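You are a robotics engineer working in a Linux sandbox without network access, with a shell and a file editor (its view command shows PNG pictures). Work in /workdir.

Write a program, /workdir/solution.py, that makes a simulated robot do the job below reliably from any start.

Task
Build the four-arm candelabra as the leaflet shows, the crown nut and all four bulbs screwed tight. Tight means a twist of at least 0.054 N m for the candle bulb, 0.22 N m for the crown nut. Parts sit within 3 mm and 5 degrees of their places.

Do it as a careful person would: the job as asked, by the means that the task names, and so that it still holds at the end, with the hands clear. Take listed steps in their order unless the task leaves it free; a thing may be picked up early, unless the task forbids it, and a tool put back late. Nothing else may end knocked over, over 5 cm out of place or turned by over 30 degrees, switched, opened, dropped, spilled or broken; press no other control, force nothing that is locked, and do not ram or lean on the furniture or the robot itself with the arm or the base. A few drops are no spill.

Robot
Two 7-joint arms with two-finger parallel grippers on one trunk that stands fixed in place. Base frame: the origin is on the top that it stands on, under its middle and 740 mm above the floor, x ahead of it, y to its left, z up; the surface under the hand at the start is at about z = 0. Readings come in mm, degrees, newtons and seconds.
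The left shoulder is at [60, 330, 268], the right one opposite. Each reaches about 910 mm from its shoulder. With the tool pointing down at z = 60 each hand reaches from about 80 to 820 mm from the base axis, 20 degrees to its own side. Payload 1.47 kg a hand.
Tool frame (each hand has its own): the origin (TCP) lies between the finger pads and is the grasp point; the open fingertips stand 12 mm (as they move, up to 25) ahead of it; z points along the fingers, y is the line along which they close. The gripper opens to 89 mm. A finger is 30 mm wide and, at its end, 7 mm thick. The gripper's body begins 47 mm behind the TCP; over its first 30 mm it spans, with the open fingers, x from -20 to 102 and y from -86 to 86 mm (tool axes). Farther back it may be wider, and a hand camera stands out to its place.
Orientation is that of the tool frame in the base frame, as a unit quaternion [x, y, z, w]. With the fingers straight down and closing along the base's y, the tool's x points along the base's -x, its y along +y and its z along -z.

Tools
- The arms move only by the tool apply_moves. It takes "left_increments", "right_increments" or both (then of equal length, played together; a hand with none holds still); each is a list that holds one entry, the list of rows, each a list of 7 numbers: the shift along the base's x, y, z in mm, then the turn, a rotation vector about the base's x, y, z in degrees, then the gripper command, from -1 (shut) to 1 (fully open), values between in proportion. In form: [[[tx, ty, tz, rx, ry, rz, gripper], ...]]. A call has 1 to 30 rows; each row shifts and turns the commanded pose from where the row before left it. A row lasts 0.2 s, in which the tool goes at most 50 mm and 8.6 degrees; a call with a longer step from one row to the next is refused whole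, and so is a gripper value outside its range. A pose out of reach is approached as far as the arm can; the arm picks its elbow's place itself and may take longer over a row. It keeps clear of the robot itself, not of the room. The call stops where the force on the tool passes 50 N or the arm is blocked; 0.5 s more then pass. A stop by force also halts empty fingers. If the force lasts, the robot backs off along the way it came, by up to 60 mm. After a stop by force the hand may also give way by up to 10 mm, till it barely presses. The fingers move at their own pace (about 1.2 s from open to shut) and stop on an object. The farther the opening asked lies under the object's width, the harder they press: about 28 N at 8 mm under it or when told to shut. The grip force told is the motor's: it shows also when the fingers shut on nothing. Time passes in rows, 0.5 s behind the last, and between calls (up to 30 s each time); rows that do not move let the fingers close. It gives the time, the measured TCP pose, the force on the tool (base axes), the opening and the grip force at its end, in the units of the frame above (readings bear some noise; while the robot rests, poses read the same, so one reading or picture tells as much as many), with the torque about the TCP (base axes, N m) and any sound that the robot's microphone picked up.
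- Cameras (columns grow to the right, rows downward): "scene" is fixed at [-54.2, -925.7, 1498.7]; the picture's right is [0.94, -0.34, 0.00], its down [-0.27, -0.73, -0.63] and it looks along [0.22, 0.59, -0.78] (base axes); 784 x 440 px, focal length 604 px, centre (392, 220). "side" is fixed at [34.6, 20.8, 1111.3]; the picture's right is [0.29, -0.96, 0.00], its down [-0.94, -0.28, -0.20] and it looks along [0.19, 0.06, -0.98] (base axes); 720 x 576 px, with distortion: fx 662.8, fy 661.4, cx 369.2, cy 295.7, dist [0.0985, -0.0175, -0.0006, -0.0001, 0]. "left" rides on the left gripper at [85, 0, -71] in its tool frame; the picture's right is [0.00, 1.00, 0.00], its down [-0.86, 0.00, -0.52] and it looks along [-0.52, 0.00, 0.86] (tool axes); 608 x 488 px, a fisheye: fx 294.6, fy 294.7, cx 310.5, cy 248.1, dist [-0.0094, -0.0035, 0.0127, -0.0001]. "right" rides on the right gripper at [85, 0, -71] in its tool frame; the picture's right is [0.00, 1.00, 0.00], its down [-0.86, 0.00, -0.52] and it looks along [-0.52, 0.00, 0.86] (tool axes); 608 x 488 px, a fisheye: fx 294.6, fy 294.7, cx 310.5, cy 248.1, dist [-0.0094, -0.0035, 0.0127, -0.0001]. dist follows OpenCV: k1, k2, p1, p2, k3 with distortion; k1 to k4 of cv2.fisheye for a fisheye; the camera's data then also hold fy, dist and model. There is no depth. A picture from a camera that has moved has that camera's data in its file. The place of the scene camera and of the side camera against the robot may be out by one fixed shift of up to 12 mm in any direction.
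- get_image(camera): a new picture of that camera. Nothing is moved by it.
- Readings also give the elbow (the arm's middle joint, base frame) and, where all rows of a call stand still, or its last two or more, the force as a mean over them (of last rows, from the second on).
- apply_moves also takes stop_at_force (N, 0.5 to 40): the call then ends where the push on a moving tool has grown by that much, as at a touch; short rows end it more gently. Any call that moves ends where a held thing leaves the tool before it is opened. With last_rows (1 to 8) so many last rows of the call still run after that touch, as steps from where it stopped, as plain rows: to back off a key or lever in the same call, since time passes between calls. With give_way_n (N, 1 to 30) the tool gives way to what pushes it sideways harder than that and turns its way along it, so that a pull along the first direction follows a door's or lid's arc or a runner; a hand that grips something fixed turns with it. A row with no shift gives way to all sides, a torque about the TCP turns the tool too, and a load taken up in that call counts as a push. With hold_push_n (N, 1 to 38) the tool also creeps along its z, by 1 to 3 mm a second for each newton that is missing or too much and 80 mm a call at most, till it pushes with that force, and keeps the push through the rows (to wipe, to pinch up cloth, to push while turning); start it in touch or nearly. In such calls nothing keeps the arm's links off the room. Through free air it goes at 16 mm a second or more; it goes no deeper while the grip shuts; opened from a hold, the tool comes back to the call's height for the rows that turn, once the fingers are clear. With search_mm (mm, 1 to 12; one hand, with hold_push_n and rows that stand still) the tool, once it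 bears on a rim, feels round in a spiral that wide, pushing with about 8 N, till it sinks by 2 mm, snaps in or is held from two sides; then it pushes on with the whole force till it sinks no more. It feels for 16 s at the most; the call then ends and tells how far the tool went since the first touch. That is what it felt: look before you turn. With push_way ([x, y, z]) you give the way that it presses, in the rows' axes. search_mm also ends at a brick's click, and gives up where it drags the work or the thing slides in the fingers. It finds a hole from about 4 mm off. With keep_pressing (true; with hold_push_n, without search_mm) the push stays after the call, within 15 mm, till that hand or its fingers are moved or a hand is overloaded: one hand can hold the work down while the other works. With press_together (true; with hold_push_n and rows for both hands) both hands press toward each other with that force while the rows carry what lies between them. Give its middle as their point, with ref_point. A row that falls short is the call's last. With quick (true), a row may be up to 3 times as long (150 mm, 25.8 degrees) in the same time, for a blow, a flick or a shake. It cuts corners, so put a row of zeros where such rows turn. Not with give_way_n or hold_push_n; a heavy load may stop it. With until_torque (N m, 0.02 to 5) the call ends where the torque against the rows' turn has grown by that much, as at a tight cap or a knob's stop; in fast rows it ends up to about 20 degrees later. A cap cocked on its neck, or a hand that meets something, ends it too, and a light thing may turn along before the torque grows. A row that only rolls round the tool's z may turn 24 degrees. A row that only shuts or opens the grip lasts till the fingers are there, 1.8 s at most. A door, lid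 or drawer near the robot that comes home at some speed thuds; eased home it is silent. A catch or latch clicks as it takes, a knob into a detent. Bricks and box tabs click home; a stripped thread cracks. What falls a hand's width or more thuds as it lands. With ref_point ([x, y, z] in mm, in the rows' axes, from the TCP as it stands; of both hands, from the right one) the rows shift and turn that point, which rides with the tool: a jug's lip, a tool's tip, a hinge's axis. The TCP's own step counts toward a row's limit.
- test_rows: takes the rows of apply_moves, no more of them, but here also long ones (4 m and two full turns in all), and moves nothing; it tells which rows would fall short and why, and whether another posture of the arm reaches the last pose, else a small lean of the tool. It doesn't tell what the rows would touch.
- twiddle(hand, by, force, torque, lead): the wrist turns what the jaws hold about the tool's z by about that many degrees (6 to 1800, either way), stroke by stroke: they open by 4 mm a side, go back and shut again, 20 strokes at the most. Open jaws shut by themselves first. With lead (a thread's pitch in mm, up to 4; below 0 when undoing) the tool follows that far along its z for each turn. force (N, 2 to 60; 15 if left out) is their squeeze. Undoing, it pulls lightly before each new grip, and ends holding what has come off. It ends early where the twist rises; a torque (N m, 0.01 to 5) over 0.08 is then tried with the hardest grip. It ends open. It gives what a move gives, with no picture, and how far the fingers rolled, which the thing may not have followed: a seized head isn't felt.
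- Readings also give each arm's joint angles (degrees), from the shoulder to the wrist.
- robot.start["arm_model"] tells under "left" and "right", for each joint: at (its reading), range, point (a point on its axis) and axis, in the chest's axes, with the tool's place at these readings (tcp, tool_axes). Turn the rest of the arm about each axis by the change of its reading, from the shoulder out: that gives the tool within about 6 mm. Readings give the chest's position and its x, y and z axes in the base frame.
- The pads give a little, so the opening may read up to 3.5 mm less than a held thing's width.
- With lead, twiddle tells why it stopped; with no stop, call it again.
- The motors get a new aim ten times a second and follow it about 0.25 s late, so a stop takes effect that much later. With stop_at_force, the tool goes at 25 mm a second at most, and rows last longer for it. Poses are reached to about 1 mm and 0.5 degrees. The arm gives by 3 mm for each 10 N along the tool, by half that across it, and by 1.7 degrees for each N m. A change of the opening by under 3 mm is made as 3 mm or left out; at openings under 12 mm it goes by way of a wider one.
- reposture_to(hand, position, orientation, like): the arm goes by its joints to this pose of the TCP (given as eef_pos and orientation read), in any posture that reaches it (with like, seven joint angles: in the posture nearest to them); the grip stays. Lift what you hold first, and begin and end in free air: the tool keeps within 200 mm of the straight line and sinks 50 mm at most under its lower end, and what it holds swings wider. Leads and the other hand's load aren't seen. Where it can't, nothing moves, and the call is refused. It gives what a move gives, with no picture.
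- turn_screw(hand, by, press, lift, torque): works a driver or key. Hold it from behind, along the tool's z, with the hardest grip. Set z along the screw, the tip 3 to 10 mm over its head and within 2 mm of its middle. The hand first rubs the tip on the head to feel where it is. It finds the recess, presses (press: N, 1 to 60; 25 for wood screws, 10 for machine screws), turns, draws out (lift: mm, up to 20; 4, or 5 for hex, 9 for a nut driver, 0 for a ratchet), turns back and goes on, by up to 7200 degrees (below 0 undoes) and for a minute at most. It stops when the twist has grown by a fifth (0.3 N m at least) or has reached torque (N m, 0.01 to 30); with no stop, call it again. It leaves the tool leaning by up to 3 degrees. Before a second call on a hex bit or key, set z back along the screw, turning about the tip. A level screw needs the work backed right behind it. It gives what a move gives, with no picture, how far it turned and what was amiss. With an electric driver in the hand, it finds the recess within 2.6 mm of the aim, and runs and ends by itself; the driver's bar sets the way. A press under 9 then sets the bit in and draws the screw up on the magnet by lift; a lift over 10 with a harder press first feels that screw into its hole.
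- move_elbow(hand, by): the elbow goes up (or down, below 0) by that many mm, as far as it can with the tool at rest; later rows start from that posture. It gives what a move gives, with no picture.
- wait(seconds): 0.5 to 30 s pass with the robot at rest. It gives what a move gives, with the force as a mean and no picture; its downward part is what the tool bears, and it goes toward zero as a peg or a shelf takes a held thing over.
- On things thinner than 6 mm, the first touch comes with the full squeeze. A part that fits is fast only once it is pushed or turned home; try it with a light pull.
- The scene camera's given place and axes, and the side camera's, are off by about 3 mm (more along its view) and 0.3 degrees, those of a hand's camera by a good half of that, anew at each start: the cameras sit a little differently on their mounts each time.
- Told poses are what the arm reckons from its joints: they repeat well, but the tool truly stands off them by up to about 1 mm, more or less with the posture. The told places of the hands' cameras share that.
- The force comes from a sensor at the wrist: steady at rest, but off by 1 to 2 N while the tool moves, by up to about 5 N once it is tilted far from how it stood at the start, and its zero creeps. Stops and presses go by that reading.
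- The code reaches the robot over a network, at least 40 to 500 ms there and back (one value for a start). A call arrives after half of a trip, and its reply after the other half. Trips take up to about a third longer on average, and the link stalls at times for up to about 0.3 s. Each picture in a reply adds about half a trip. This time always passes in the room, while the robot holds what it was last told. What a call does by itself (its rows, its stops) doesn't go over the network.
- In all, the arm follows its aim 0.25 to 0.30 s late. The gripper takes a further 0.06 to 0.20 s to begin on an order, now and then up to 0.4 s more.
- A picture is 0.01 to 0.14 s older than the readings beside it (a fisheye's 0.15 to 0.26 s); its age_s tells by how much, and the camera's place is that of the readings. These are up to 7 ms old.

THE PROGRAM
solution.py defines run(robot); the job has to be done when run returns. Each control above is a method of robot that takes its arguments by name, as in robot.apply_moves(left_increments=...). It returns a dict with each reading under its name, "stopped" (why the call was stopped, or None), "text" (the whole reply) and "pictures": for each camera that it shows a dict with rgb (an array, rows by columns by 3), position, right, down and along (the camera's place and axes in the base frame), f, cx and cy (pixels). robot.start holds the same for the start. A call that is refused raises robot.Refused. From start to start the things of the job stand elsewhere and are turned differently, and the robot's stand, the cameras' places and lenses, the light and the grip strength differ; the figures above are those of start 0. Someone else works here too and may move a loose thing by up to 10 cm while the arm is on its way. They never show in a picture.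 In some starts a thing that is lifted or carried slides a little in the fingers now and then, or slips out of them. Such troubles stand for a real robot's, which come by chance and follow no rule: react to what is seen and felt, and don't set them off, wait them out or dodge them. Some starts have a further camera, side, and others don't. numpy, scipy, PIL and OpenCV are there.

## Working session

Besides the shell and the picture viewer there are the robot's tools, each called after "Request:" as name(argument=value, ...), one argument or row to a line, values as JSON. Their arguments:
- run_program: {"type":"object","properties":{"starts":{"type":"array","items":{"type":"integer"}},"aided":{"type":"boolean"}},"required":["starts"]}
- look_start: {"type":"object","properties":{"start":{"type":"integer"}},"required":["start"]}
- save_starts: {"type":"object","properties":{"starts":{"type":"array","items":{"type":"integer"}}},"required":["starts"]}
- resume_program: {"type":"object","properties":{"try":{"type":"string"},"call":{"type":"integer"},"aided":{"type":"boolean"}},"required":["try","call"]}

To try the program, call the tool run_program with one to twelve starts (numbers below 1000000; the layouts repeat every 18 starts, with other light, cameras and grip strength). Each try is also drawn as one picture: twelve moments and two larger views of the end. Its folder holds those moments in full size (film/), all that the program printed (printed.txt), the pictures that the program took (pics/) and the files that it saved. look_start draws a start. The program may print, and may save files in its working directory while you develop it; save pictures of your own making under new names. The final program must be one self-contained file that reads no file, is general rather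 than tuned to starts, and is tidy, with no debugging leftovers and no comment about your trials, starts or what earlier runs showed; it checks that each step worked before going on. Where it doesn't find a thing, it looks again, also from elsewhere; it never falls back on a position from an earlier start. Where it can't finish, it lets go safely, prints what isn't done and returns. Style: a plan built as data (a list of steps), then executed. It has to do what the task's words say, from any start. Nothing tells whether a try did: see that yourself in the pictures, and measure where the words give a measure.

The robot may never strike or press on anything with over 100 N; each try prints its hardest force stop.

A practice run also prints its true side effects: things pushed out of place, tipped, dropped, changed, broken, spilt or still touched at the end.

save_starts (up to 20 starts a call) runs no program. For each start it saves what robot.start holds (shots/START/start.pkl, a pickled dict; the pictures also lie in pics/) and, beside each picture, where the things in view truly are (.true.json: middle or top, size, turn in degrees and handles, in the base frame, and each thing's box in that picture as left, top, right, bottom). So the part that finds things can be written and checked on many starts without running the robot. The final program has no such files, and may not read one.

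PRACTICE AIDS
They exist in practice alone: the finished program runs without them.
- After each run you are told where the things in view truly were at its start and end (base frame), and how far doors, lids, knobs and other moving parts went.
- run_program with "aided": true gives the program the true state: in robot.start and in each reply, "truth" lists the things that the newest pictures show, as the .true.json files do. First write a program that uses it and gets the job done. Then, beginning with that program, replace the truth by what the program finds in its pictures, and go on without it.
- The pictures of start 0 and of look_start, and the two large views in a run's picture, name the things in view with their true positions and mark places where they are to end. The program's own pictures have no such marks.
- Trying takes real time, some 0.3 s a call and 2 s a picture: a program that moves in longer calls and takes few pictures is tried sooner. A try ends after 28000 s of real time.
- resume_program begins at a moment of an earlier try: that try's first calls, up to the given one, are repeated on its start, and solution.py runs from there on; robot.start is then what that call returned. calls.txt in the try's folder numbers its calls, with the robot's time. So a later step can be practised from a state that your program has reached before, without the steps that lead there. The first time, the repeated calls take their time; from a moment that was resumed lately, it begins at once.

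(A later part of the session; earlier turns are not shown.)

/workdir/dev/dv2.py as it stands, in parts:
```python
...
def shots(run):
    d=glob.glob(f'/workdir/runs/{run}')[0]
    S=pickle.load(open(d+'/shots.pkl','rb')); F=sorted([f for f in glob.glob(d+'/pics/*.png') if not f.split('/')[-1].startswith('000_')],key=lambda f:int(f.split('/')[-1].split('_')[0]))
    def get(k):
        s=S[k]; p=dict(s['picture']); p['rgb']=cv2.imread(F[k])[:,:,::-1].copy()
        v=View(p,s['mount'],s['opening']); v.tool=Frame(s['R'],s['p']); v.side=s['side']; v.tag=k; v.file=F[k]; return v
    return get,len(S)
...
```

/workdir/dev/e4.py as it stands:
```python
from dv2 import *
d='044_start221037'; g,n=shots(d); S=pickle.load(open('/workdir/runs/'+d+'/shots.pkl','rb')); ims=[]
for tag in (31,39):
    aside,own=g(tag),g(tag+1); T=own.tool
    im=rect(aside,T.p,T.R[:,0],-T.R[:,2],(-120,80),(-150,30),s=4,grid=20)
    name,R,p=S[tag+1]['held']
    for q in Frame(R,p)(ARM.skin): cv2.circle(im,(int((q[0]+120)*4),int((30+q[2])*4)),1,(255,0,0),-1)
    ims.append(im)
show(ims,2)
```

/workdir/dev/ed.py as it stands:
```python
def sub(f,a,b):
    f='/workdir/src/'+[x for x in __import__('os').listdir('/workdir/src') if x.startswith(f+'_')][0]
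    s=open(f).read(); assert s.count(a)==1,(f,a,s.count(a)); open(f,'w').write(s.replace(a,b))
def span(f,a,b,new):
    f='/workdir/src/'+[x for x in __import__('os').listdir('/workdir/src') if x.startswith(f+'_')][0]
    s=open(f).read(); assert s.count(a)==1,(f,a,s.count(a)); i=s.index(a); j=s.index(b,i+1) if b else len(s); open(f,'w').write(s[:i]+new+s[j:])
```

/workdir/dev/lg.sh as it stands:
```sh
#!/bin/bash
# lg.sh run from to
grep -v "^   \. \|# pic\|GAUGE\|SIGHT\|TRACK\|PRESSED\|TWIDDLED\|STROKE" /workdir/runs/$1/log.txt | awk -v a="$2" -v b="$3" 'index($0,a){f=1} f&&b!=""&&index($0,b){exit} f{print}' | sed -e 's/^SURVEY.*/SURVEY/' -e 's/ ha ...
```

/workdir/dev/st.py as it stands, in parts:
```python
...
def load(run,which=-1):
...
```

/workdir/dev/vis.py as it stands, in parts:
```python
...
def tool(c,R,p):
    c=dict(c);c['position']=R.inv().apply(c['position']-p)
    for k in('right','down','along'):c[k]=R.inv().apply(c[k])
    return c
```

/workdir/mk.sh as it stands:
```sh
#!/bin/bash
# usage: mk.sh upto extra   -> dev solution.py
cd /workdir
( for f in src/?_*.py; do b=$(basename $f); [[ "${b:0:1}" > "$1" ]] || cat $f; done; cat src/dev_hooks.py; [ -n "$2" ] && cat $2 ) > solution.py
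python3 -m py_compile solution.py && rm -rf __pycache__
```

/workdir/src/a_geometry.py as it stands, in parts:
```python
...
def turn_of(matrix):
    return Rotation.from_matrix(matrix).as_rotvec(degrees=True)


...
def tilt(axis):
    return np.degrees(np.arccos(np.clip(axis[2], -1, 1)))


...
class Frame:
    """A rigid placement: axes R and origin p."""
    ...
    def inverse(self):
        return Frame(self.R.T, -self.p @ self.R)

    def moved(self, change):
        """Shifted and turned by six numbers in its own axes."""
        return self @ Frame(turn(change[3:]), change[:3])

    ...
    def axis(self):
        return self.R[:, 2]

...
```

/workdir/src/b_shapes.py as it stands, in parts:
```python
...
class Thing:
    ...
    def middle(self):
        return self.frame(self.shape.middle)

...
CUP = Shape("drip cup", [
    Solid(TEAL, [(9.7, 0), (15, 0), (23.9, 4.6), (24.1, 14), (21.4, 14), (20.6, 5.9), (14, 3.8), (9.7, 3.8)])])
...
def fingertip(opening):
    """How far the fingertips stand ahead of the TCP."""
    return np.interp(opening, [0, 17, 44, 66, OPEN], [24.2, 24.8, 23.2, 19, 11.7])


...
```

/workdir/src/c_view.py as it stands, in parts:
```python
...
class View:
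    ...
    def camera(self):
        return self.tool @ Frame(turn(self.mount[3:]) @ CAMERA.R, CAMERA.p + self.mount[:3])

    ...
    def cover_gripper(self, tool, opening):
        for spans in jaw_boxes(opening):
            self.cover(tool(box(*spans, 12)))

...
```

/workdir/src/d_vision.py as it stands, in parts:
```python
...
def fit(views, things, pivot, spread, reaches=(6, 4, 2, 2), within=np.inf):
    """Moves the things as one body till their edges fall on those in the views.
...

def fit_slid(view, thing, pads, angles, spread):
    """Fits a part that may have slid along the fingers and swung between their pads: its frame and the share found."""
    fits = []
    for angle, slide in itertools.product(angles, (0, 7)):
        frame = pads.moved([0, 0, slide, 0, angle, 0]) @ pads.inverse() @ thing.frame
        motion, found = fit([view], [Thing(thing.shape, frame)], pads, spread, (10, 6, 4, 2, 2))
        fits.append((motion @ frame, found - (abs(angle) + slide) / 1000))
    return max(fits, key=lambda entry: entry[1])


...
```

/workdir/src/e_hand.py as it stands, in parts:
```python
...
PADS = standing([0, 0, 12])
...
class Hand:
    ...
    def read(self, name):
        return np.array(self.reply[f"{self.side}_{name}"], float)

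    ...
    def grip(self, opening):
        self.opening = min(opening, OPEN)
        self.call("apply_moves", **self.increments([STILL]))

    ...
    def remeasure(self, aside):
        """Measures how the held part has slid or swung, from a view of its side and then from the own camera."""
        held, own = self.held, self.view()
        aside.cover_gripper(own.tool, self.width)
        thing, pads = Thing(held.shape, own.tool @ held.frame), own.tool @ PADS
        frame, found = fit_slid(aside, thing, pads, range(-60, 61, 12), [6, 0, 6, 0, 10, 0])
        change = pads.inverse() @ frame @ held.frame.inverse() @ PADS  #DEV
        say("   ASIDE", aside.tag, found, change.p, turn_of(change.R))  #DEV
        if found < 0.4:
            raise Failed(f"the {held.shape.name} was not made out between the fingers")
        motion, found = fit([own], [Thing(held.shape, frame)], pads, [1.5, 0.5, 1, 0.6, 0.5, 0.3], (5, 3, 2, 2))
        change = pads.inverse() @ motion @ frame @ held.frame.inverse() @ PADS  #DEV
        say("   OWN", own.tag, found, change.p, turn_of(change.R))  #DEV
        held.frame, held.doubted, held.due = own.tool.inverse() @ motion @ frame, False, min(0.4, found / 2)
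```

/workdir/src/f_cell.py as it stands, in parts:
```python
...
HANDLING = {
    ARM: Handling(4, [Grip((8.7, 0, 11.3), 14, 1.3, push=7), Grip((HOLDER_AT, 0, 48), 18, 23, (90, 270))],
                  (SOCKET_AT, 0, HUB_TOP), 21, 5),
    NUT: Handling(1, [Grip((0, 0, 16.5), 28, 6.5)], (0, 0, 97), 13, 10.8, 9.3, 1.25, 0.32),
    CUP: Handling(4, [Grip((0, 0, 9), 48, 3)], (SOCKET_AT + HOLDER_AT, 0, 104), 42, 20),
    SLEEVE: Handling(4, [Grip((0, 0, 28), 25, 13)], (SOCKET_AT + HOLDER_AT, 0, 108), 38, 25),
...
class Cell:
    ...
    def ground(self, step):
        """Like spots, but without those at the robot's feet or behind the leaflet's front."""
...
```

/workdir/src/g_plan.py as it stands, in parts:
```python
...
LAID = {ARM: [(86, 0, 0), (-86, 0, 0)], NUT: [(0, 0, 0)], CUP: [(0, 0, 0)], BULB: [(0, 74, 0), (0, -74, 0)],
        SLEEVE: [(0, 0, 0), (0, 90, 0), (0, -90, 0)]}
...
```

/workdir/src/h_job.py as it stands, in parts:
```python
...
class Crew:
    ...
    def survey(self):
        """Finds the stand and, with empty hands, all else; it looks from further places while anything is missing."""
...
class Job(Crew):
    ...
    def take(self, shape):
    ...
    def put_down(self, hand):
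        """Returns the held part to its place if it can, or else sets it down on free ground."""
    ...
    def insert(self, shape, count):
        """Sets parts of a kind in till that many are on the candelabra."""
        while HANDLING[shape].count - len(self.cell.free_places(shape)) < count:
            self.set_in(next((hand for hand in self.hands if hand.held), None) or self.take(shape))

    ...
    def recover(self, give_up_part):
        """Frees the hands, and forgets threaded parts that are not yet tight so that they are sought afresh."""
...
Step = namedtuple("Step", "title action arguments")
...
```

View /workdir/v/m.png

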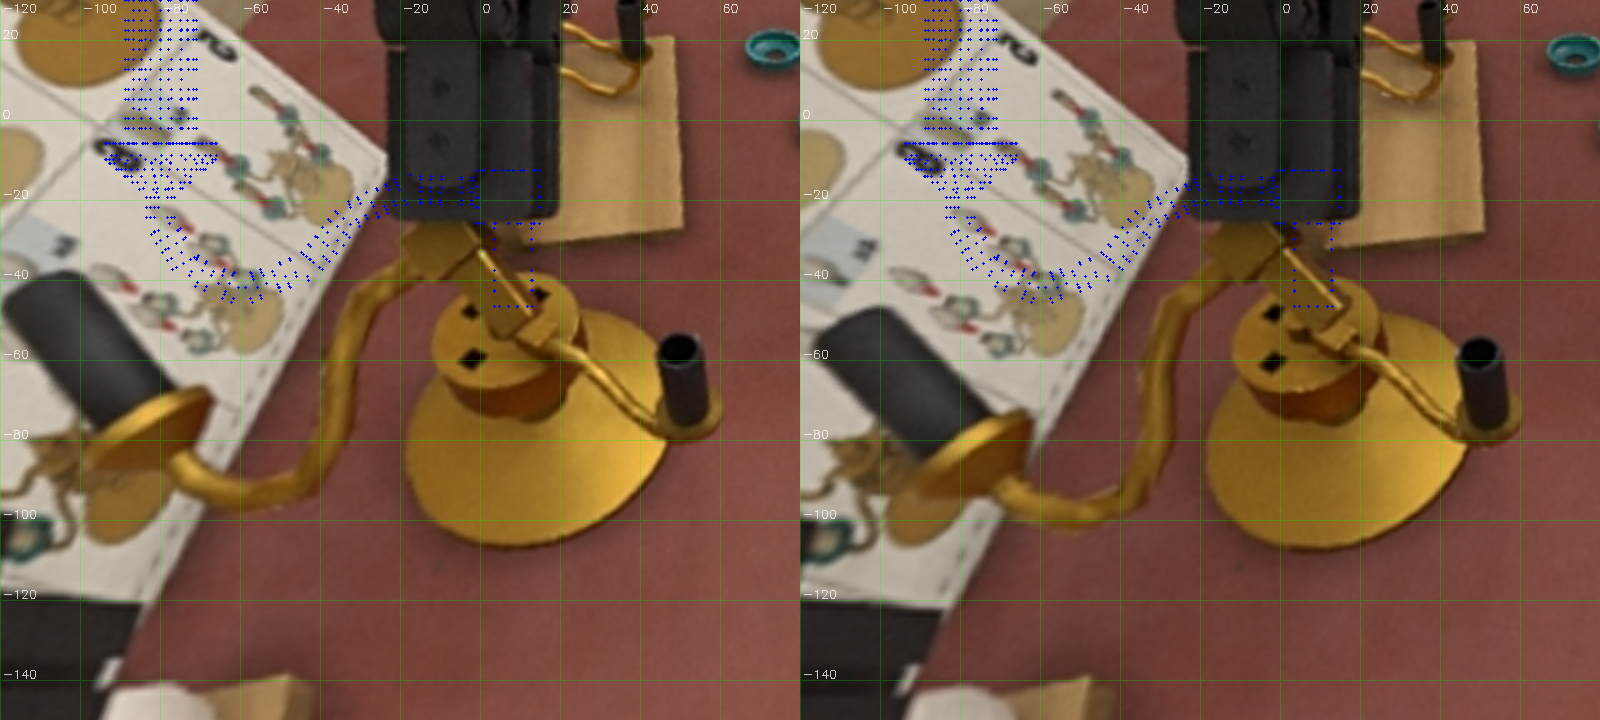

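```bash
cd /workdir/dev; python3 - <<'E'
from ed import *
sub('d',"""def fit_slid(view, thing, pads, angles, spread):
    \"\"\"Fits a part that may have slid along the fingers and swung between their pads: its frame and the share found.\"\"\"
    fits = []
    for angle, slide in itertools.product(angles, (0, 7)):
        frame = pads.moved([0, 0, slide, 0, angle, 0]) @ pads.inverse() @ thing.frame
        motion, found = fit([view], [Thing(thing.shape, frame)], pads, spread, (10, 6, 4, 2, 2))
        fits.append((motion @ frame, found - (abs(angle) + slide) / 1000))
""","""def fit_slid(view, thing, pads, angles, spread, sideways=(0,)):
    \"\"\"Fits a part that may have slid and swung between the pads: its frame and the share found.\"\"\"
    fits = []
    for angle, across, along in itertools.product(angles, sideways, (0, 7)):
        frame = pads.moved([across, 0, along, 0, angle, 0]) @ pads.inverse() @ thing.frame
        motion, found = fit([view], [Thing(thing.shape, frame)], pads, spread, (10, 6, 4, 2, 2))
        fits.append((motion @ frame, found - (abs(angle) + abs(across) + along) / 1000))
""")
sub('e',"range(-60, 61, 12), [6, 0, 6, 0, 10, 0])","range(-60, 61, 12), [6, 0, 6, 0, 10, 0], (-18, -9, 0, 9, 18))")
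E
cat > e3.py <<'E'
from dv2 import *
import re
for d in sorted(glob.glob('/workdir/runs/04[0-9]_start*')+glob.glob('/workdir/runs/03[0-8]_start*')):
    if not glob.glob(d+'/log.txt'): continue
    tags=[(int(m[0]),float(m[1])) for m in re.findall(r'ASIDE (\d+) ([-\d.]+)',open(d+'/log.txt').read())]
    if not tags or not glob.glob(d+'/pics/*png'): continue
    g,n=shots(d.split('/')[-1]); S=pickle.load(open(d+'/shots.pkl','rb'))
    for tag,old in tags:
        aside,own=g(tag),g(tag+1); name,R,p=S[tag+1]['held']; shape=[s for s in HANDLING if s.name==name][0]
        aside.cover_gripper(own.tool,S[tag+1]['opening']); thing=Thing(shape,own.tool@Frame(R,p)); pads=own.tool@PADS
        t=time.time(); f,s=fit_slid(aside,thing,pads,range(-60,61,12),[6,0,6,0,10,0],(-18,-9,0,9,18))
        c=pads.inverse()@f@thing.frame.inverse()@pads; gp=(own.tool.inverse()@f)(np.array(HANDLING[shape].grips[0].point))
        if abs(s-old)>.03 or gp[2]>19 or abs(gp[0])>8: print(d[-16:],tag,name,old,'->',round(s,2),round(time.time()-t,1),c.p.round(),turn_of(c.R)[1].round(),'grip at',gp.round(1),'w',S[tag+1]['opening'])
        else: print('.',end='')
E
python3 e3.py
```

```text
/runs/030_start4 69 arm 0.51 -> 0.51 3.8 [-1. -0. -1.] -3.0 grip at [-2.2 79.4 50.9] w 18.2
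/runs/031_start2 58 arm 0.22 -> 0.31 3.3 [ 6.  0. -4.] 0.0 grip at [55.1 53.4 13.2] w 63.2
/runs/031_start2 65 arm 0.26 -> 0.3 3.4 [ 7. -0. -4.] -1.0 grip at [55.7 53.4 14. ] w 62.9
/runs/031_start4 58 arm 0.56 -> 0.56 3.9 [-4. -0.  3.] -1.0 grip at [-7.5  8.4 54.9] w 9.9
./runs/031_start7 85 arm 0.63 -> 0.63 3.0 [-2. -0. -2.] -2.0 grip at [-31.6   8.9  25.9] w 10.0
....ns/033_start3612 43 arm 0.84 -> 0.84 3.6 [ 2. -0. -0.] 0.0 grip at [ 0.4 -0.1 23. ] w 14.1
ns/033_start3613 90 arm 0.71 -> 0.71 3.4 [-3. -0.  3.] -0.0 grip at [-23.8 -79.3  43.6] w 18.5
.....ns/033_start7205 115 drip cup 0.23 -> 0.29 1.5 [11. -0. 13.] 39.0 grip at [11.6 -0.  34.6] w 49.2
ns/033_start7205 123 drip cup 0.27 -> 0.27 1.5 [ 3.  0. 13.] -46.0 grip at [-6.4  0.  26.4] w 49.2
ns/033_start7205 131 drip cup 0.23 -> 0.28 1.6 [10.  0. 11.] 50.0 grip at [13.   0.  32.6] w 49.2
ns/033_start7205 133 drip cup 0.24 -> 0.28 1.5 [11.  0. 11.] 48.0 grip at [13.7 -0.  32.1] w 49.2
.ns/037_start9009 92 arm 0.8 -> 0.8 3.4 [ 2. -0. -0.] -4.0 grip at [ 8.3 79.4 48. ] w 18.5
ns/037_start9009 101 arm 0.77 -> 0.77 3.5 [ 2. -0. -1.] -2.0 grip at [10.6 79.3 51.1] w 18.5
ns/037_start9011 75 arm 0.7 -> 0.7 3.5 [ 2.  0. -0.] -2.0 grip at [ 22.  -79.4  42.3] w 18.5
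ns/037_start9012 71 arm 0.68 -> 0.69 3.4 [ 0.  0. -0.] 0.0 grip at [-21.3  79.6  39.3] w 18.5
.ns/038_start9023 52 arm 0.81 -> 0.81 3.4 [-1. -0.  2.] 9.0 grip at [-1.1 -0.2 24.2] w 14.1
.s/040_start12607 37 arm 0.85 -> 0.85 3.3 [-0. -0.  0.] 0.0 grip at [-1.3 -0.  21.6] w 14.0
.......s/042_start18004 46 arm 0.83 -> 0.83 3.5 [-1.  0.  1.] 0.0 grip at [-1.  -0.1 22.6] w 14.0
..../044_start221037 31 arm 0.2 -> 0.76 3.3 [-18.  -0.  16.] 40.0 grip at [-16.7  -0.   30.7] w 14.1
/044_start221037 39 arm 0.19 -> 0.65 3.1 [-17.  -0.  17.] 46.0 grip at [-15.2  -0.   31.1] w 14.1
/044_start221037 47 arm 0.17 -> 0.57 3.3 [-17.  -0.  17.] 48.0 grip at [-15.7  -0.   30.7] w 14.1
/044_start221037 49 arm 0.18 -> 0.61 3.3 [-17.  -0.  17.] 48.0 grip at [-15.3  -0.   30.7] w 14.1
./044_start221037 87 arm 0.64 -> 0.64 3.5 [-1.  0.  1.] -1.0 grip at [-23.9  79.4  39.7] w 18.5
...
```

```bash
cd /workdir/dev; python3 - <<'E'
from ed import *
sub('e',"""        held.frame, held.doubted, held.due = own.tool.inverse() @ motion @ frame, False, min(0.4, found / 2)""",
"""        held.frame, held.doubted, held.due = own.tool.inverse() @ motion @ frame, False, min(0.4, found / 2)
        if held.frame(np.array(held.grip.point))[2] > fingertip(self.width) + 3:
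            held.grip, held.home = held.grip._replace(push=0), None""")
sub('e',"""        \"\"\"Measures how the held part has slid or swung, from a view of its side and then from the own camera.\"\"\"
""","""        \"\"\"Measures how the held part has slid or swung, from a view of its side and then from the own camera.

        One that hangs by the very fingertips bears no push any more and can only be laid aside.
        \"\"\"
""")
E
sed -i "s/^d='044_start221037'/d=sys.argv[1]/; s/for tag in (31,39)/for tag in map(int,sys.argv[2:])/; s/(ARM.skin)/([s for s in HANDLING if s.name==name][0].skin)/; s/(-120,80),(-150,30)/(-80,80),(-90,30)/; s/q\[0\]+120/q[0]+80/" e4.py; python3 e4.py 033_start7205 115 123; ./lg.sh 033_start7205 "ASIDE 115" "STEP set on sleeve" | head -20; grep -B8 "ASIDE 115" ../runs/033_start7205/log.txt | grep -v "^   \." | head; grep -n "drip cup" ../runs/033_start7205/log.txt | grep "TAKE\|GAUGE\|FAILED" | cut -c1-170 | tail -14
```

```text
written
   ASIDE 115 0.23 [ 2.9  0.  12.7] [  0.  -47.2  -0. ]
FAILED set on drip cup 4 the drip cup was not made out between the fingers
SURVEY
STEP set on drip cup 4 1
   ASIDE 123 0.27 [ 3.  -0.  12.8] [ -0.  -46.3  -0. ]
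FAILED set on drip cup 4 the drip cup was not made out between the fingers
SURVEY
STEP set on drip cup 4 2
   ASIDE 131 0.23 [ 2.6  0.  13.7] [  0.  -44.3   0. ]
FAILED set on drip cup 4 the drip cup was not made out between the fingers
   ASIDE 133 0.24 [ 3.8  0.  13.4] [  0.  -47.9  -0. ]
SURVEY
STEP set on drip cup 4 3
TAKE drip cup left [239.8 501.5   7. ] [239.8 501.5  25.4 359.9   0.    0. ] 26.67 
   MEASURE 0.8 [239.3 501.    0. ] [ 0.   0.  -0.1]
   MEASURE 0.87 [239.6 500.9   0. ] [ 0.   0.  -1.2]
SET drip cup 2 [215.   62.4 128.6 150.5   0.6   0.5] 0.08
   TOUCH [ 0.1 -0.5  0.7]
   STAYED drip cup 0.71 0.5 [ 0.9 -0.1 -0.1]
   # pic 115
   # pic 116
   ASIDE 115 0.23 [ 2.9  0.  12.7] [  0.  -47.2  -0. ]
716:FAILED set on drip cup 3 the drip cup slipped out of the fingers
792:TAKE drip cup left [175.3 279.    7. ] [176.2 278.5  30.1 150.    0.  -25. ] 32.1 
815:   GAUGE 108 drip cup 0.63 [-0.2 -0.   0. ] [-0.1  0.   0. ]
822:   GAUGE 109 drip cup 0.68 [-0.  0. -0.] [-0. -0.  0.]
827:   GAUGE 110 drip cup 0.7 [-0. -0.  0.] [-0.  0.  0.]
839:TAKE drip cup left [321.6 414.2   7. ] [321.2 414.3  28.8 164.9  -0.   15. ] 34.0 
857:   GAUGE 114 drip cup 0.25 [ 0.6 -0.1 -0. ] [ 0.1 -0.   0. ]
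875:FAILED set on drip cup 4 the drip cup was not made out between the fingers
946:FAILED set on drip cup 4 the drip cup was not made out between the fingers
1019:FAILED set on drip cup 4 the drip cup was not made out between the fingers
1126:TAKE drip cup left [239.8 501.5   7. ] [239.8 501.5  25.4 359.9   0.    0. ] 26.67 
1150:   GAUGE 147 drip cup 0.86 [ 0.1  0.  -0. ] [ 0.2 -0.   0. ]
1162:   GAUGE 148 drip cup 0.72 [-0.1 -0.  -0. ] [0.1 0.  0. ]
1167:   GAUGE 149 drip cup 0.7 [0. 0. 0.] [0. 0. 0.]
```

View /workdir/v/m.png

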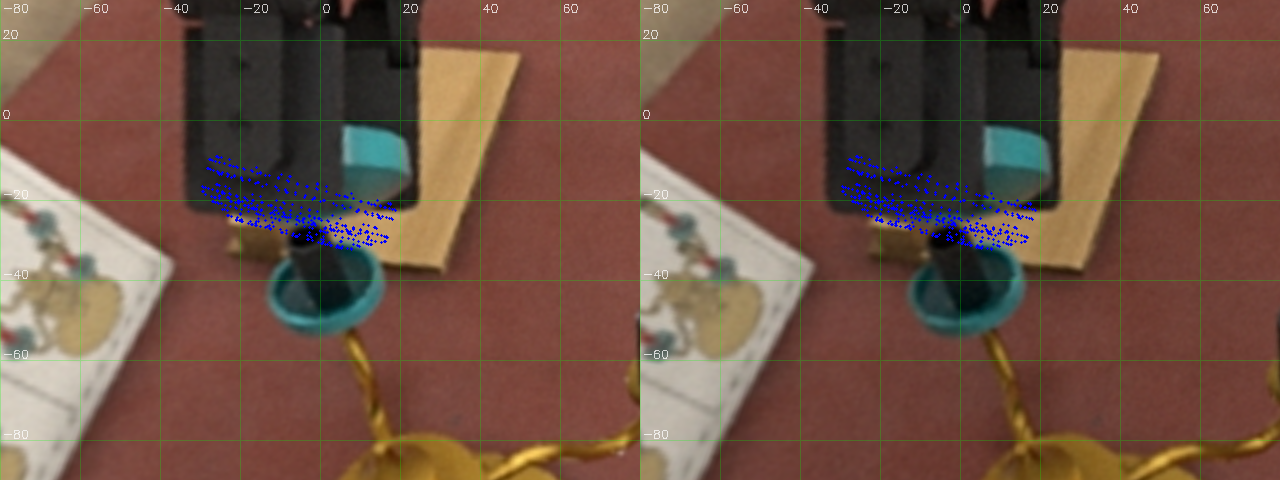

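```bash
cd /workdir/dev; cat > e5.py <<'E'
from dv2 import *
import re
def wide(view,thing,pads,angles,slides,spread):
    fits=[]
    for angle,slide in itertools.product(angles,slides):
        frame=pads.moved([0,0,slide,0,angle,0])@pads.inverse()@thing.frame
        motion,found=fit([view],[Thing(thing.shape,frame)],pads,spread,(10,6,4,2,2))
        fits.append((motion@frame,found-(abs(angle)+abs(slide))/1000,angle,slide))
    return fits
N=0
for d in ['/workdir/runs/033_start7205']+sorted(glob.glob('/workdir/runs/04[0124]_start*'))[int(sys.argv[1])::2]:
    tags=[(int(m[0]),float(m[1])) for m in re.findall(r'GAUGE (\d+) [a-z ]+ ([-\d.]+)',open(d+'/log.txt').read())]
    g,n=shots(d.split('/')[-1]); S=pickle.load(open(d+'/shots.pkl','rb'))
    for tag,kept in tags:
        if kept>=0.58: continue
        v=g(tag); name,R,p=S[tag]['held']; shape=[s for s in HANDLING if s.name==name][0]; N+=1
        thing=Thing(shape,v.tool@Frame(R,p)); pads=v.tool@PADS
        F=wide(v,thing,pads,(0,-8,8,-18,18,-30,30),(-8,0,7),[2,0.4,3,0.6,5,0])
        a=max(F,key=lambda e:e[1]); b=max([f for f in F if f[3]>=0],key=lambda e:e[1])
        if a[1]>b[1]+.01 and a[1]>kept+.05:
            o=''
            for f,s,an,sl in (b,a):
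                c=pads.inverse()@f@thing.frame.inverse()@pads; o+=f' | {s:.2f} {c.p.round()} {turn_of(c.R)[1]:.0f}'
            print(d[-15:],tag,name,kept,o,flush=True)
print(N)
E
(OMP_NUM_THREADS=1 python3 e5.py 0 > /tmp/a0 & OMP_NUM_THREADS=1 python3 e5.py 1 > /tmp/a1; wait); cat /tmp/a0 /tmp/a1
```

```text
/041_start18002 101 drip cup 0.55  | 0.65 [-1. -0.  2.] 0 | 0.70 [ -1.  -0. -10.] 15
/041_start18002 117 drip cup 0.52  | 0.56 [-0. -0. -0.] -0 | 0.65 [-0. -0. -8.] 18
/042_start18004 102 drip cup 0.51  | 0.54 [-1. -0.  1.] 0 | 0.60 [-0.  0. -8.] 19
/042_start21602 145 drip cup 0.56  | 0.59 [-1.  0.  1.] 0 | 0.61 [-0.  0. -8.] 19
/042_start21613 76 drip cup 0.52  | 0.52 [-1. -0.  1.] 0 | 0.61 [-0.  0. -7.] 19
119
/041_start18000 66 drip cup 0.5  | 0.48 [-2. -0.  8.] 13 | 0.56 [-0.  0. -8.] 19
/041_start18004 110 drip cup 0.48  | 0.54 [-2.  0.  6.] 6 | 0.59 [-0.  0. -7.] 19
/041_start18016 142 drip cup 0.49  | 0.53 [-2. -0.  1.] 0 | 0.57 [-1.  0. -8.] 19
/042_start21601 79 drip cup 0.55  | 0.55 [-1. -0.  1.] 0 | 0.60 [-1.  0. -7.] 18
131
```

```bash
cd /workdir; dev/lg.sh 044_start221037 "STEP set on drip cup 4 0" "STEP set on sleeve 1" 170 | grep -v "STAYED drip cup 0.[0-3]" | head -30; echo; for f in runs/03[0-9]*/log.txt runs/04*/log.txt; do grep -H "LOCATE drip cup 0.[6-9]" $f | awk '{t=$(NF-1); if (t>30) print}' | cut -c6-110; done | head -30; cat dev/hook_drop2.py
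```

```text
STEP set on drip cup 4 0
TAKE drip cup left [200.9 345.8   7. ] [201.3 345.8  28.8 180.   -0.  -15. ] 
   MEASURE 0.78 [201.8 345.2   0. ] [0. 0. 0.]
   MEASURE 0.84 [201.6 345.2   0. ] [0. 0. 0.]
SET drip cup 3 [418.2   9.2 132.    0.   -0.2 -15. ]
FAILED set on drip cup 4 the drip cup slipped out of the fingers
   TRACES drip cup [104   0]
   LOCATE drip cup 0.92 [272.8 354.5   7.5] 179.09 0.13
SURVEY
STEP set on drip cup 4 1
TAKE drip cup left [272.8 354.5   7. ] [273.2 354.4  28.6 158.5   0.  -25. ] ([-0.2, -0.1,  5.1]), (48.11594122520012), floor=0, yaws=(0,), push=0, spare=10)
   MEASURE 0.66 [273.  353.8  14. ] [ -10.3 -179.7   -0. ]
   MEASURE 0.72 [273.  353.9  14. ] [ -10.2 -179.7   -0. ]
FAILED set on drip cup 4 the drip cup had to be laid down for a better hold
SURVEY
STEP set on drip cup 4 2
TAKE drip cup left [180.4 598.2   7. ] [180.4 598.2  25.4 359.8   0.    0. ] 
   MEASURE 0.85 [180.4 597.8   0. ] [ 0.   0.  -0.2]
   MEASURE 0.89 [180.4 598.1   0. ] [ 0.   0.  -0.2]
SET drip cup 3 [417.9   8.3 128.9  59.8   0.2  -0.8]
   TOUCH [ 0.6 -0.   1. ]
   STAYED drip cup 0.78 0.71 [0.5 0.1 0.3]

031_start4/log.txt:   LOCATE drip cup 0.94 [132.6 550.1   8. ] 177.74 0.07
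031_start8/log.txt:   LOCATE drip cup 0.82 [194.1 267.6  24.3] 90.88 0.07
031_start8/log.txt:   LOCATE drip cup 0.81 [195.6 277.9  14.3] 31.75 -0.29
041_start18004/log.txt:   LOCATE drip cup 0.92 [457.3 369.9   7.5] 178.96 0.12
044_start221037/log.txt:   LOCATE drip cup 0.92 [272.8 354.5   7.5] 179.09 0.13
_run=run; _take=Job.take; _arrived=Hand.arrived; _carry=carry_out; RG=np.random.default_rng(1); FUSE=[None]; DROPS={}; NOW=[None]
def dump(job,name):
    c=job.cell
    pickle.dump(dict(things=[(t.shape.name,t.frame.R,t.frame.p) for t in [*c.furniture.values(),*c.loose]],stand=(c.stand.R,c.stand.p),fitted={(s.name,p):v for (s,p),v in c.fitted.items()},shots=len(SHOTS)),open(name,'wb'))
def take(job,shape):
    dump(job,'cell_%d.pkl'%len(SHOTS))
    FUSE[0]=DROPS.pop(NOW[0],None)
    return _take(job,shape)
def arrived(hand,goal,pressed=False):
    if hand.held and FUSE[0] is not None:
        FUSE[0]-=1
        if FUSE[0]<=0 or hand.refuge is not None and hand.aim[2]>120:
            FUSE[0]=None; say('DROPPED',hand.held.shape.name,hand.carries().p); hand.grip(hand.width+10); hand.grip(0)
    return _arrived(hand,goal,pressed)
def carry_out(job,step):
    NOW[0]=step.title; FUSE[0]=None
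    if _carry(job,step): return True
    say('GAVE UP',step.title)
    if step.action is not Job.insert or step.arguments[0] is ARM: return False
    shape=step.arguments[0]; c=job.cell
    with contextlib.suppress(Failed): job.recover(True)
    for t in [t for t in c.loose if t.shape is shape][-1:]: c.loose.remove(t); c.furniture[step.title]=t
    key=shape,c.free_places(shape)[0]; c.fitted[key]=0; job.tight.add(key); return True
Job.take=take; Hand.arrived=arrived; TRIES=6
def run(robot):
    global RG
    e=np.array(robot.start['right_eef_pos']); RG=np.random.default_rng(int(abs(e[0])*10)+SEED)
    for name,n in WANT.items():
        titles=[s.title for s in PLAN if s.action is Job.insert and name in s.title]
        for k in RG.permutation(len(titles))[:int(n+RG.uniform())]: DROPS[titles[k]]=int(RG.integers(1,8))
    print(DROPS); _run(robot)
```

```bash
cd /workdir; cat > dev/hook_flip.py <<'E'
_holds,_pinches=holds,pinches
def flip(job):
    global holds,pinches
    rng=np.random.default_rng(int(abs(job.hands[1].robot.start['right_eef_pos'][0])*10))
    holds=lambda t: iter(()) if t.shape is CUP else _holds(t)
    pinches=lambda t: _pinches(t) if t.frame.axis[2]>.9 else iter(())
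    LAID[CUP]=[(180,0,0)]; ground=job.cell.ground
    def few(step):
        s,a=ground(step); return s,(a&(rng.uniform(size=a.shape)<.2)&(s[...,1]>-50) if step==40 else a)
    job.cell.ground=few
    for k in range(4):
        try:
            hand=job.take(CUP); hand.held.home=None; job.put_down(hand)
        except Failed as e: print('flip failed',e); job.recover(True)
        job.survey()
    holds,pinches=_holds,_pinches; LAID[CUP]=[(0,0,0)]; job.cell.ground=ground
    print('cups',[(t.middle.round().tolist(),round(tilt(t.frame.axis))) for t in job.cell.loose if t.shape is CUP])
PLAN=[s for s in PLAN if not any(w in s.title for w in ('sleeve','bulb','nut'))]
PLAN.insert(6,Step('flip',flip,()))
E
./mk.sh z dev/hook_flip.py
```

```text
(no output)
```

Request:
run_program(
  starts=[4,7,14,10],
)

```text
start 4: the program ran to its end; ended at 1372 s after 1015 calls; force stops 0; side effects: none; picture: runs/045_start4/film.png
truly, at the start (base frame, mm): candelabra stand middle [259.0, 12.0, 55.0], turned -21.0 degrees; candelabra arm middle [355.0, 397.0, 54.0], turned 172.0 degrees; enamel drip cup middle [114.0, 485.0, 7.0], turned -118.0 degrees; candle sleeve middle [220.0, -131.0, 19.0], turned -121.0 degrees; candelabra arm middle [347.0, 337.0, 54.0], turned 172.0 degrees; enamel drip cup middle [161.0, 361.0, 7.0], turned -85.0 degrees; candle sleeve middle [269.0, -150.0, 19.0], turned -90.0 degrees; candelabra arm middle [339.0, 278.0, 54.0], turned 172.0 degrees; enamel drip cup middle [129.0, 221.0, 7.0], turned -92.0 degrees; candle sleeve middle [151.0, -230.0, 19.0], turned -58.0 degrees; candelabra arm middle [330.0, 218.0, 54.0], turned 172.0 degrees; enamel drip cup middle [210.0, 199.0, 7.0], turned -83.0 degrees; candle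 sleeve middle [320.0, -300.0, 19.0], turned -115.0 degrees; candle bulb middle [410.0, -124.0, 51.0], turned 94.0 degrees; candle bulb middle [414.0, -184.0, 51.0], turned 94.0 degrees; candle bulb middle [418.0, -244.0, 51.0], turned 94.0 degrees
truly, at the end (base frame, mm): candelabra stand middle [259.0, 12.0, 55.0], turned -21.0 degrees; candelabra arm middle [324.0, -13.0, 103.0], turned -21.0 degrees; enamel drip cup middle [157.0, 50.0, 109.0], turned 172.0 degrees; candle sleeve middle [220.0, -131.0, 19.0], turned -121.0 degrees; candelabra arm middle [195.0, 36.0, 103.0], turned 159.0 degrees; enamel drip cup middle [221.0, -91.0, 109.0], turned -135.0 degrees; candle sleeve middle [269.0, -150.0, 19.0], turned -90.0 degrees; candelabra arm middle [284.0, 76.0, 103.0], turned 69.0 degrees; enamel drip cup middle [299.0, 114.0, 109.0], turned -108.0 degrees; candle sleeve middle [151.0, -230.0, 19.0], turned -58.0 degrees; candelabra arm middle [235.0, -53.0, 103.0], turned -111.0 degrees; enamel drip cup middle [362.0, -27.0, 109.0], turned -37.0 degrees; candle sleeve middle [320.0, -300.0, 19.0], turned -115.0 degrees; candle bulb middle [410.0, -124.0, 51.0], turned 94.0 degrees; candle bulb middle [414.0, -184.0, 51.0], turned 94.0 degrees; candle bulb middle [418.0, -244.0, 51.0], turned 94.0 degrees
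cups [([114.0, 485.0, 7.0], 0), ([161.0, 361.0, 7.0], 0), ([367.0, 533.0, 7.0], 0), ([243.0, 482.0, 7.0], 0)]
The candelabra is built.

start 7: the program ran to its end; ended at 1270 s after 1002 calls; force stops 0; side effects: none; picture: runs/045_start7/film.png
truly, at the start (base frame, mm): candelabra stand middle [325.0, 3.0, 55.0], turned -52.0 degrees; candelabra arm middle [394.0, 360.0, 54.0], turned 178.0 degrees; enamel drip cup middle [368.0, 451.0, 7.0], turned -122.0 degrees; candle sleeve middle [453.0, -134.0, 19.0], turned -101.0 degrees; candelabra arm middle [392.0, 300.0, 54.0], turned 178.0 degrees; enamel drip cup middle [254.0, 374.0, 7.0], turned -82.0 degrees; candle sleeve middle [324.0, -170.0, 19.0], turned -79.0 degrees; candelabra arm middle [390.0, 240.0, 54.0], turned 178.0 degrees; enamel drip cup middle [151.0, 195.0, 7.0], turned -107.0 degrees; candle sleeve middle [211.0, -283.0, 19.0], turned -75.0 degrees; candelabra arm middle [387.0, 180.0, 54.0], turned 178.0 degrees; enamel drip cup middle [162.0, 87.0, 7.0], turned -68.0 degrees; candle sleeve middle [346.0, -313.0, 19.0], turned -65.0 degrees; candle bulb middle [417.0, -207.0, 51.0], turned 103.0 degrees; candle bulb middle [431.0, -265.0, 51.0], turned 103.0 degrees; candle bulb middle [445.0, -324.0, 51.0], turned 103.0 degrees
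truly, at the end (base frame, mm): candelabra stand middle [325.0, 3.0, 55.0], turned -52.0 degrees; candelabra arm middle [379.0, 46.0, 103.0], turned 38.0 degrees; enamel drip cup middle [411.0, 71.0, 109.0], turned -143.0 degrees; candle sleeve middle [453.0, -134.0, 19.0], turned -101.0 degrees; candelabra arm middle [368.0, -51.0, 103.0], turned -52.0 degrees; enamel drip cup middle [238.0, -65.0, 109.0], turned -104.0 degrees; candle sleeve middle [324.0, -170.0, 19.0], turned -79.0 degrees; candelabra arm middle [271.0, -40.0, 103.0], turned -142.0 degrees; enamel drip cup middle [257.0, 90.0, 109.0], turned 128.0 degrees; candle sleeve middle [211.0, -283.0, 19.0], turned -75.0 degrees; candelabra arm middle [282.0, 58.0, 103.0], turned 128.0 degrees; enamel drip cup middle [392.0, -84.0, 109.0], turned 146.0 degrees; candle sleeve middle [346.0, -313.0, 19.0], turned -65.0 degrees; candle bulb middle [417.0, -207.0, 51.0], turned 103.0 degrees; candle bulb middle [431.0, -265.0, 51.0], turned 103.0 degrees; candle bulb middle [445.0, -324.0, 51.0], turned 103.0 degrees
flip failed the fingers did not close on the part
cups [([254.0, 373.0, 7.0], 0), ([368.0, 451.0, 7.0], 0), ([571.0, 454.0, 7.0], 0), ([85.0, 501.0, 7.0], 0)]
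The candelabra is built.

start 14: the program ran to its end; ended at 1576 s after 1235 calls; force stops 0; side effects: none; picture: runs/045_start14/film.png
truly, at the start (base frame, mm): candelabra stand middle [379.0, 181.0, 55.0], turned -115.0 degrees; candelabra arm middle [712.0, 446.0, 54.0], turned 132.0 degrees; enamel drip cup middle [502.0, 594.0, 7.0], turned -170.0 degrees; candle sleeve middle [242.0, 96.0, 19.0], turned -169.0 degrees; candelabra arm middle [667.0, 406.0, 54.0], turned 132.0 degrees; enamel drip cup middle [440.0, 478.0, 7.0], turned -139.0 degrees; candle sleeve middle [187.0, 11.0, 19.0], turned -135.0 degrees; candelabra arm middle [623.0, 366.0, 54.0], turned 132.0 degrees; enamel drip cup middle [376.0, 439.0, 7.0], turned -150.0 degrees; candle sleeve middle [103.0, 53.0, 19.0], turned -127.0 degrees; candelabra arm middle [578.0, 326.0, 54.0], turned 132.0 degrees; enamel drip cup middle [428.0, 336.0, 7.0], turned -153.0 degrees; candle sleeve middle [78.0, -83.0, 19.0], turned -125.0 degrees; candle bulb middle [311.0, 8.0, 51.0], turned 61.0 degrees; candle bulb middle [282.0, -44.0, 51.0], turned 61.0 degrees; candle bulb middle [253.0, -97.0, 51.0], turned 61.0 degrees
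truly, at the end (base frame, mm): candelabra stand middle [379.0, 181.0, 55.0], turned -115.0 degrees; candelabra arm middle [316.0, 211.0, 103.0], turned 155.0 degrees; enamel drip cup middle [478.0, 134.0, 109.0], turned -180.0 degrees; candle sleeve middle [242.0, 96.0, 19.0], turned -169.0 degrees; candelabra arm middle [441.0, 151.0, 103.0], turned -25.0 degrees; enamel drip cup middle [332.0, 81.0, 109.0], turned 38.0 degrees; candle sleeve middle [187.0, 11.0, 19.0], turned -135.0 degrees; candelabra arm middle [349.0, 118.0, 103.0], turned -115.0 degrees; enamel drip cup middle [426.0, 280.0, 109.0], turned -139.0 degrees; candle sleeve middle [103.0, 53.0, 19.0], turned -127.0 degrees; candelabra arm middle [408.0, 244.0, 103.0], turned 65.0 degrees; enamel drip cup middle [279.0, 228.0, 109.0], turned -70.0 degrees; candle sleeve middle [78.0, -83.0, 19.0], turned -125.0 degrees; candle bulb middle [311.0, 8.0, 51.0], turned 61.0 degrees; candle bulb middle [282.0, -44.0, 51.0], turned 61.0 degrees; candle bulb middle [253.0, -97.0, 51.0], turned 61.0 degrees
set in arm 3: the arm has moved between the fingers
set in arm 4: the arm has moved between the fingers
flip failed the drip cup is not where it was
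flip failed the drip cup slipped out of the fingers
cups [([441.0, 479.0, 7.0], 0), ([502.0, 595.0, 7.0], 0), ([641.0, 666.0, 7.0], 0), ([187.0, 487.0, 7.0], 180)]
set on drip cup 1: the drip cup slipped out of the fingers
set on drip cup 3: the drip cup had to be laid down for a better hold
set on drip cup 4: the drip cup had to be laid down for a better hold
The candelabra is built.

start 10: the program ran to its end; ended at 1777 s after 1131 calls; force stops 0; side effects: none; picture: runs/045_start10/film.png
truly, at the start (base frame, mm): candelabra stand middle [376.0, 67.0, 55.0], turned -43.0 degrees; candelabra arm middle [372.0, 528.0, 54.0], turned -179.0 degrees; enamel drip cup middle [122.0, 478.0, 7.0], turned -64.0 degrees; candle sleeve middle [312.0, -88.0, 19.0], turned -112.0 degrees; candelabra arm middle [373.0, 468.0, 54.0], turned -179.0 degrees; enamel drip cup middle [162.0, 339.0, 7.0], turned -79.0 degrees; candle sleeve middle [239.0, -96.0, 19.0], turned -64.0 degrees; candelabra arm middle [373.0, 408.0, 54.0], turned -179.0 degrees; enamel drip cup middle [248.0, 395.0, 7.0], turned -80.0 degrees; candle sleeve middle [307.0, -207.0, 19.0], turned -115.0 degrees; candelabra arm middle [374.0, 348.0, 54.0], turned -179.0 degrees; enamel drip cup middle [176.0, 210.0, 7.0], turned -105.0 degrees; candle sleeve middle [339.0, -308.0, 19.0], turned -88.0 degrees; candle bulb middle [450.0, -103.0, 51.0], turned 82.0 degrees; candle bulb middle [442.0, -162.0, 51.0], turned 82.0 degrees; candle bulb middle [433.0, -222.0, 51.0], turned 82.0 degrees
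truly, at the end (base frame, mm): candelabra stand middle [376.0, 67.0, 55.0], turned -43.0 degrees; candelabra arm middle [427.0, 20.0, 103.0], turned -43.0 degrees; enamel drip cup middle [302.0, -13.0, 109.0], turned -108.0 degrees; candle sleeve middle [312.0, -88.0, 19.0], turned -112.0 degrees; candelabra arm middle [325.0, 114.0, 103.0], turned 137.0 degrees; enamel drip cup middle [451.0, 148.0, 109.0], turned -153.0 degrees; candle sleeve middle [239.0, -96.0, 19.0], turned -64.0 degrees; candelabra arm middle [329.0, 16.0, 103.0], turned -133.0 degrees; enamel drip cup middle [457.0, -8.0, 109.0], turned 129.0 degrees; candle sleeve middle [307.0, -207.0, 19.0], turned -115.0 degrees; candelabra arm middle [423.0, 118.0, 103.0], turned 47.0 degrees; enamel drip cup middle [295.0, 142.0, 109.0], turned -50.0 degrees; candle sleeve middle [339.0, -308.0, 19.0], turned -88.0 degrees; candle bulb middle [450.0, -103.0, 51.0], turned 82.0 degrees; candle bulb middle [442.0, -162.0, 51.0], turned 82.0 degrees; candle bulb middle [433.0, -222.0, 51.0], turned 82.0 degrees
cups [([161.0, 339.0, 7.0], 0), ([248.0, 395.0, 7.0], 0), ([202.0, 614.0, 7.0], 0), ([158.0, 497.0, 7.0], 0)]
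set on drip cup 2: the fingers did not close on the part
The candelabra is built.
```

```bash
cd /workdir && ./mkfinal.sh && wc -l solution.py && ls && cat mkfinal.sh
```

```text
once: ['run'] []
dev words: [] 1808 lines
1807 solution.py
dev
dump.py
mk.sh
mkfinal.sh
pics
runs
shots
solution.py
src
start0
v
#!/bin/bash
cd /workdir
cat src/?_*.py | grep -v "#DEV" > solution.py
python3 -m py_compile solution.py && rm -rf __pycache__
python3 - <<'P'
import ast,re,collections
s=open('/workdir/solution.py').read(); t=ast.parse(s)
for i,l in enumerate(s.split('\n'),1):
    if len(l)>120: print('long',i,len(l),l.strip()[:60])
words=collections.Counter(re.findall(r'\w+',s))
print('once:',[n.name for n in ast.walk(t) if isinstance(n,(ast.FunctionDef,ast.ClassDef)) and words[n.name]<2 and n.name[0]!='_'],
      [n.id for n in ast.walk(t) if isinstance(n,ast.Name) and isinstance(n.ctx,ast.Store) and words[n.id]<2])
for f in ast.walk(t):
    if isinstance(f,ast.FunctionDef):
        st={n.id for n in ast.walk(f) if isinstance(n,ast.Name) and isinstance(n.ctx,ast.Store)}|{a.arg for a in f.args.args}
        ld={n.id for n in ast.walk(f) if isinstance(n,ast.Name) and isinstance(n.ctx,ast.Load)}
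        if st-ld-{'_','self'}: print('unused in',f.name,st-ld-{'_','self'})
print('dev words:',re.findall(r'\b(?:say|trace|keep)\(|\.tag\b|\.score\b|open\(',s), len(s.split('\n')),'lines')
P
```

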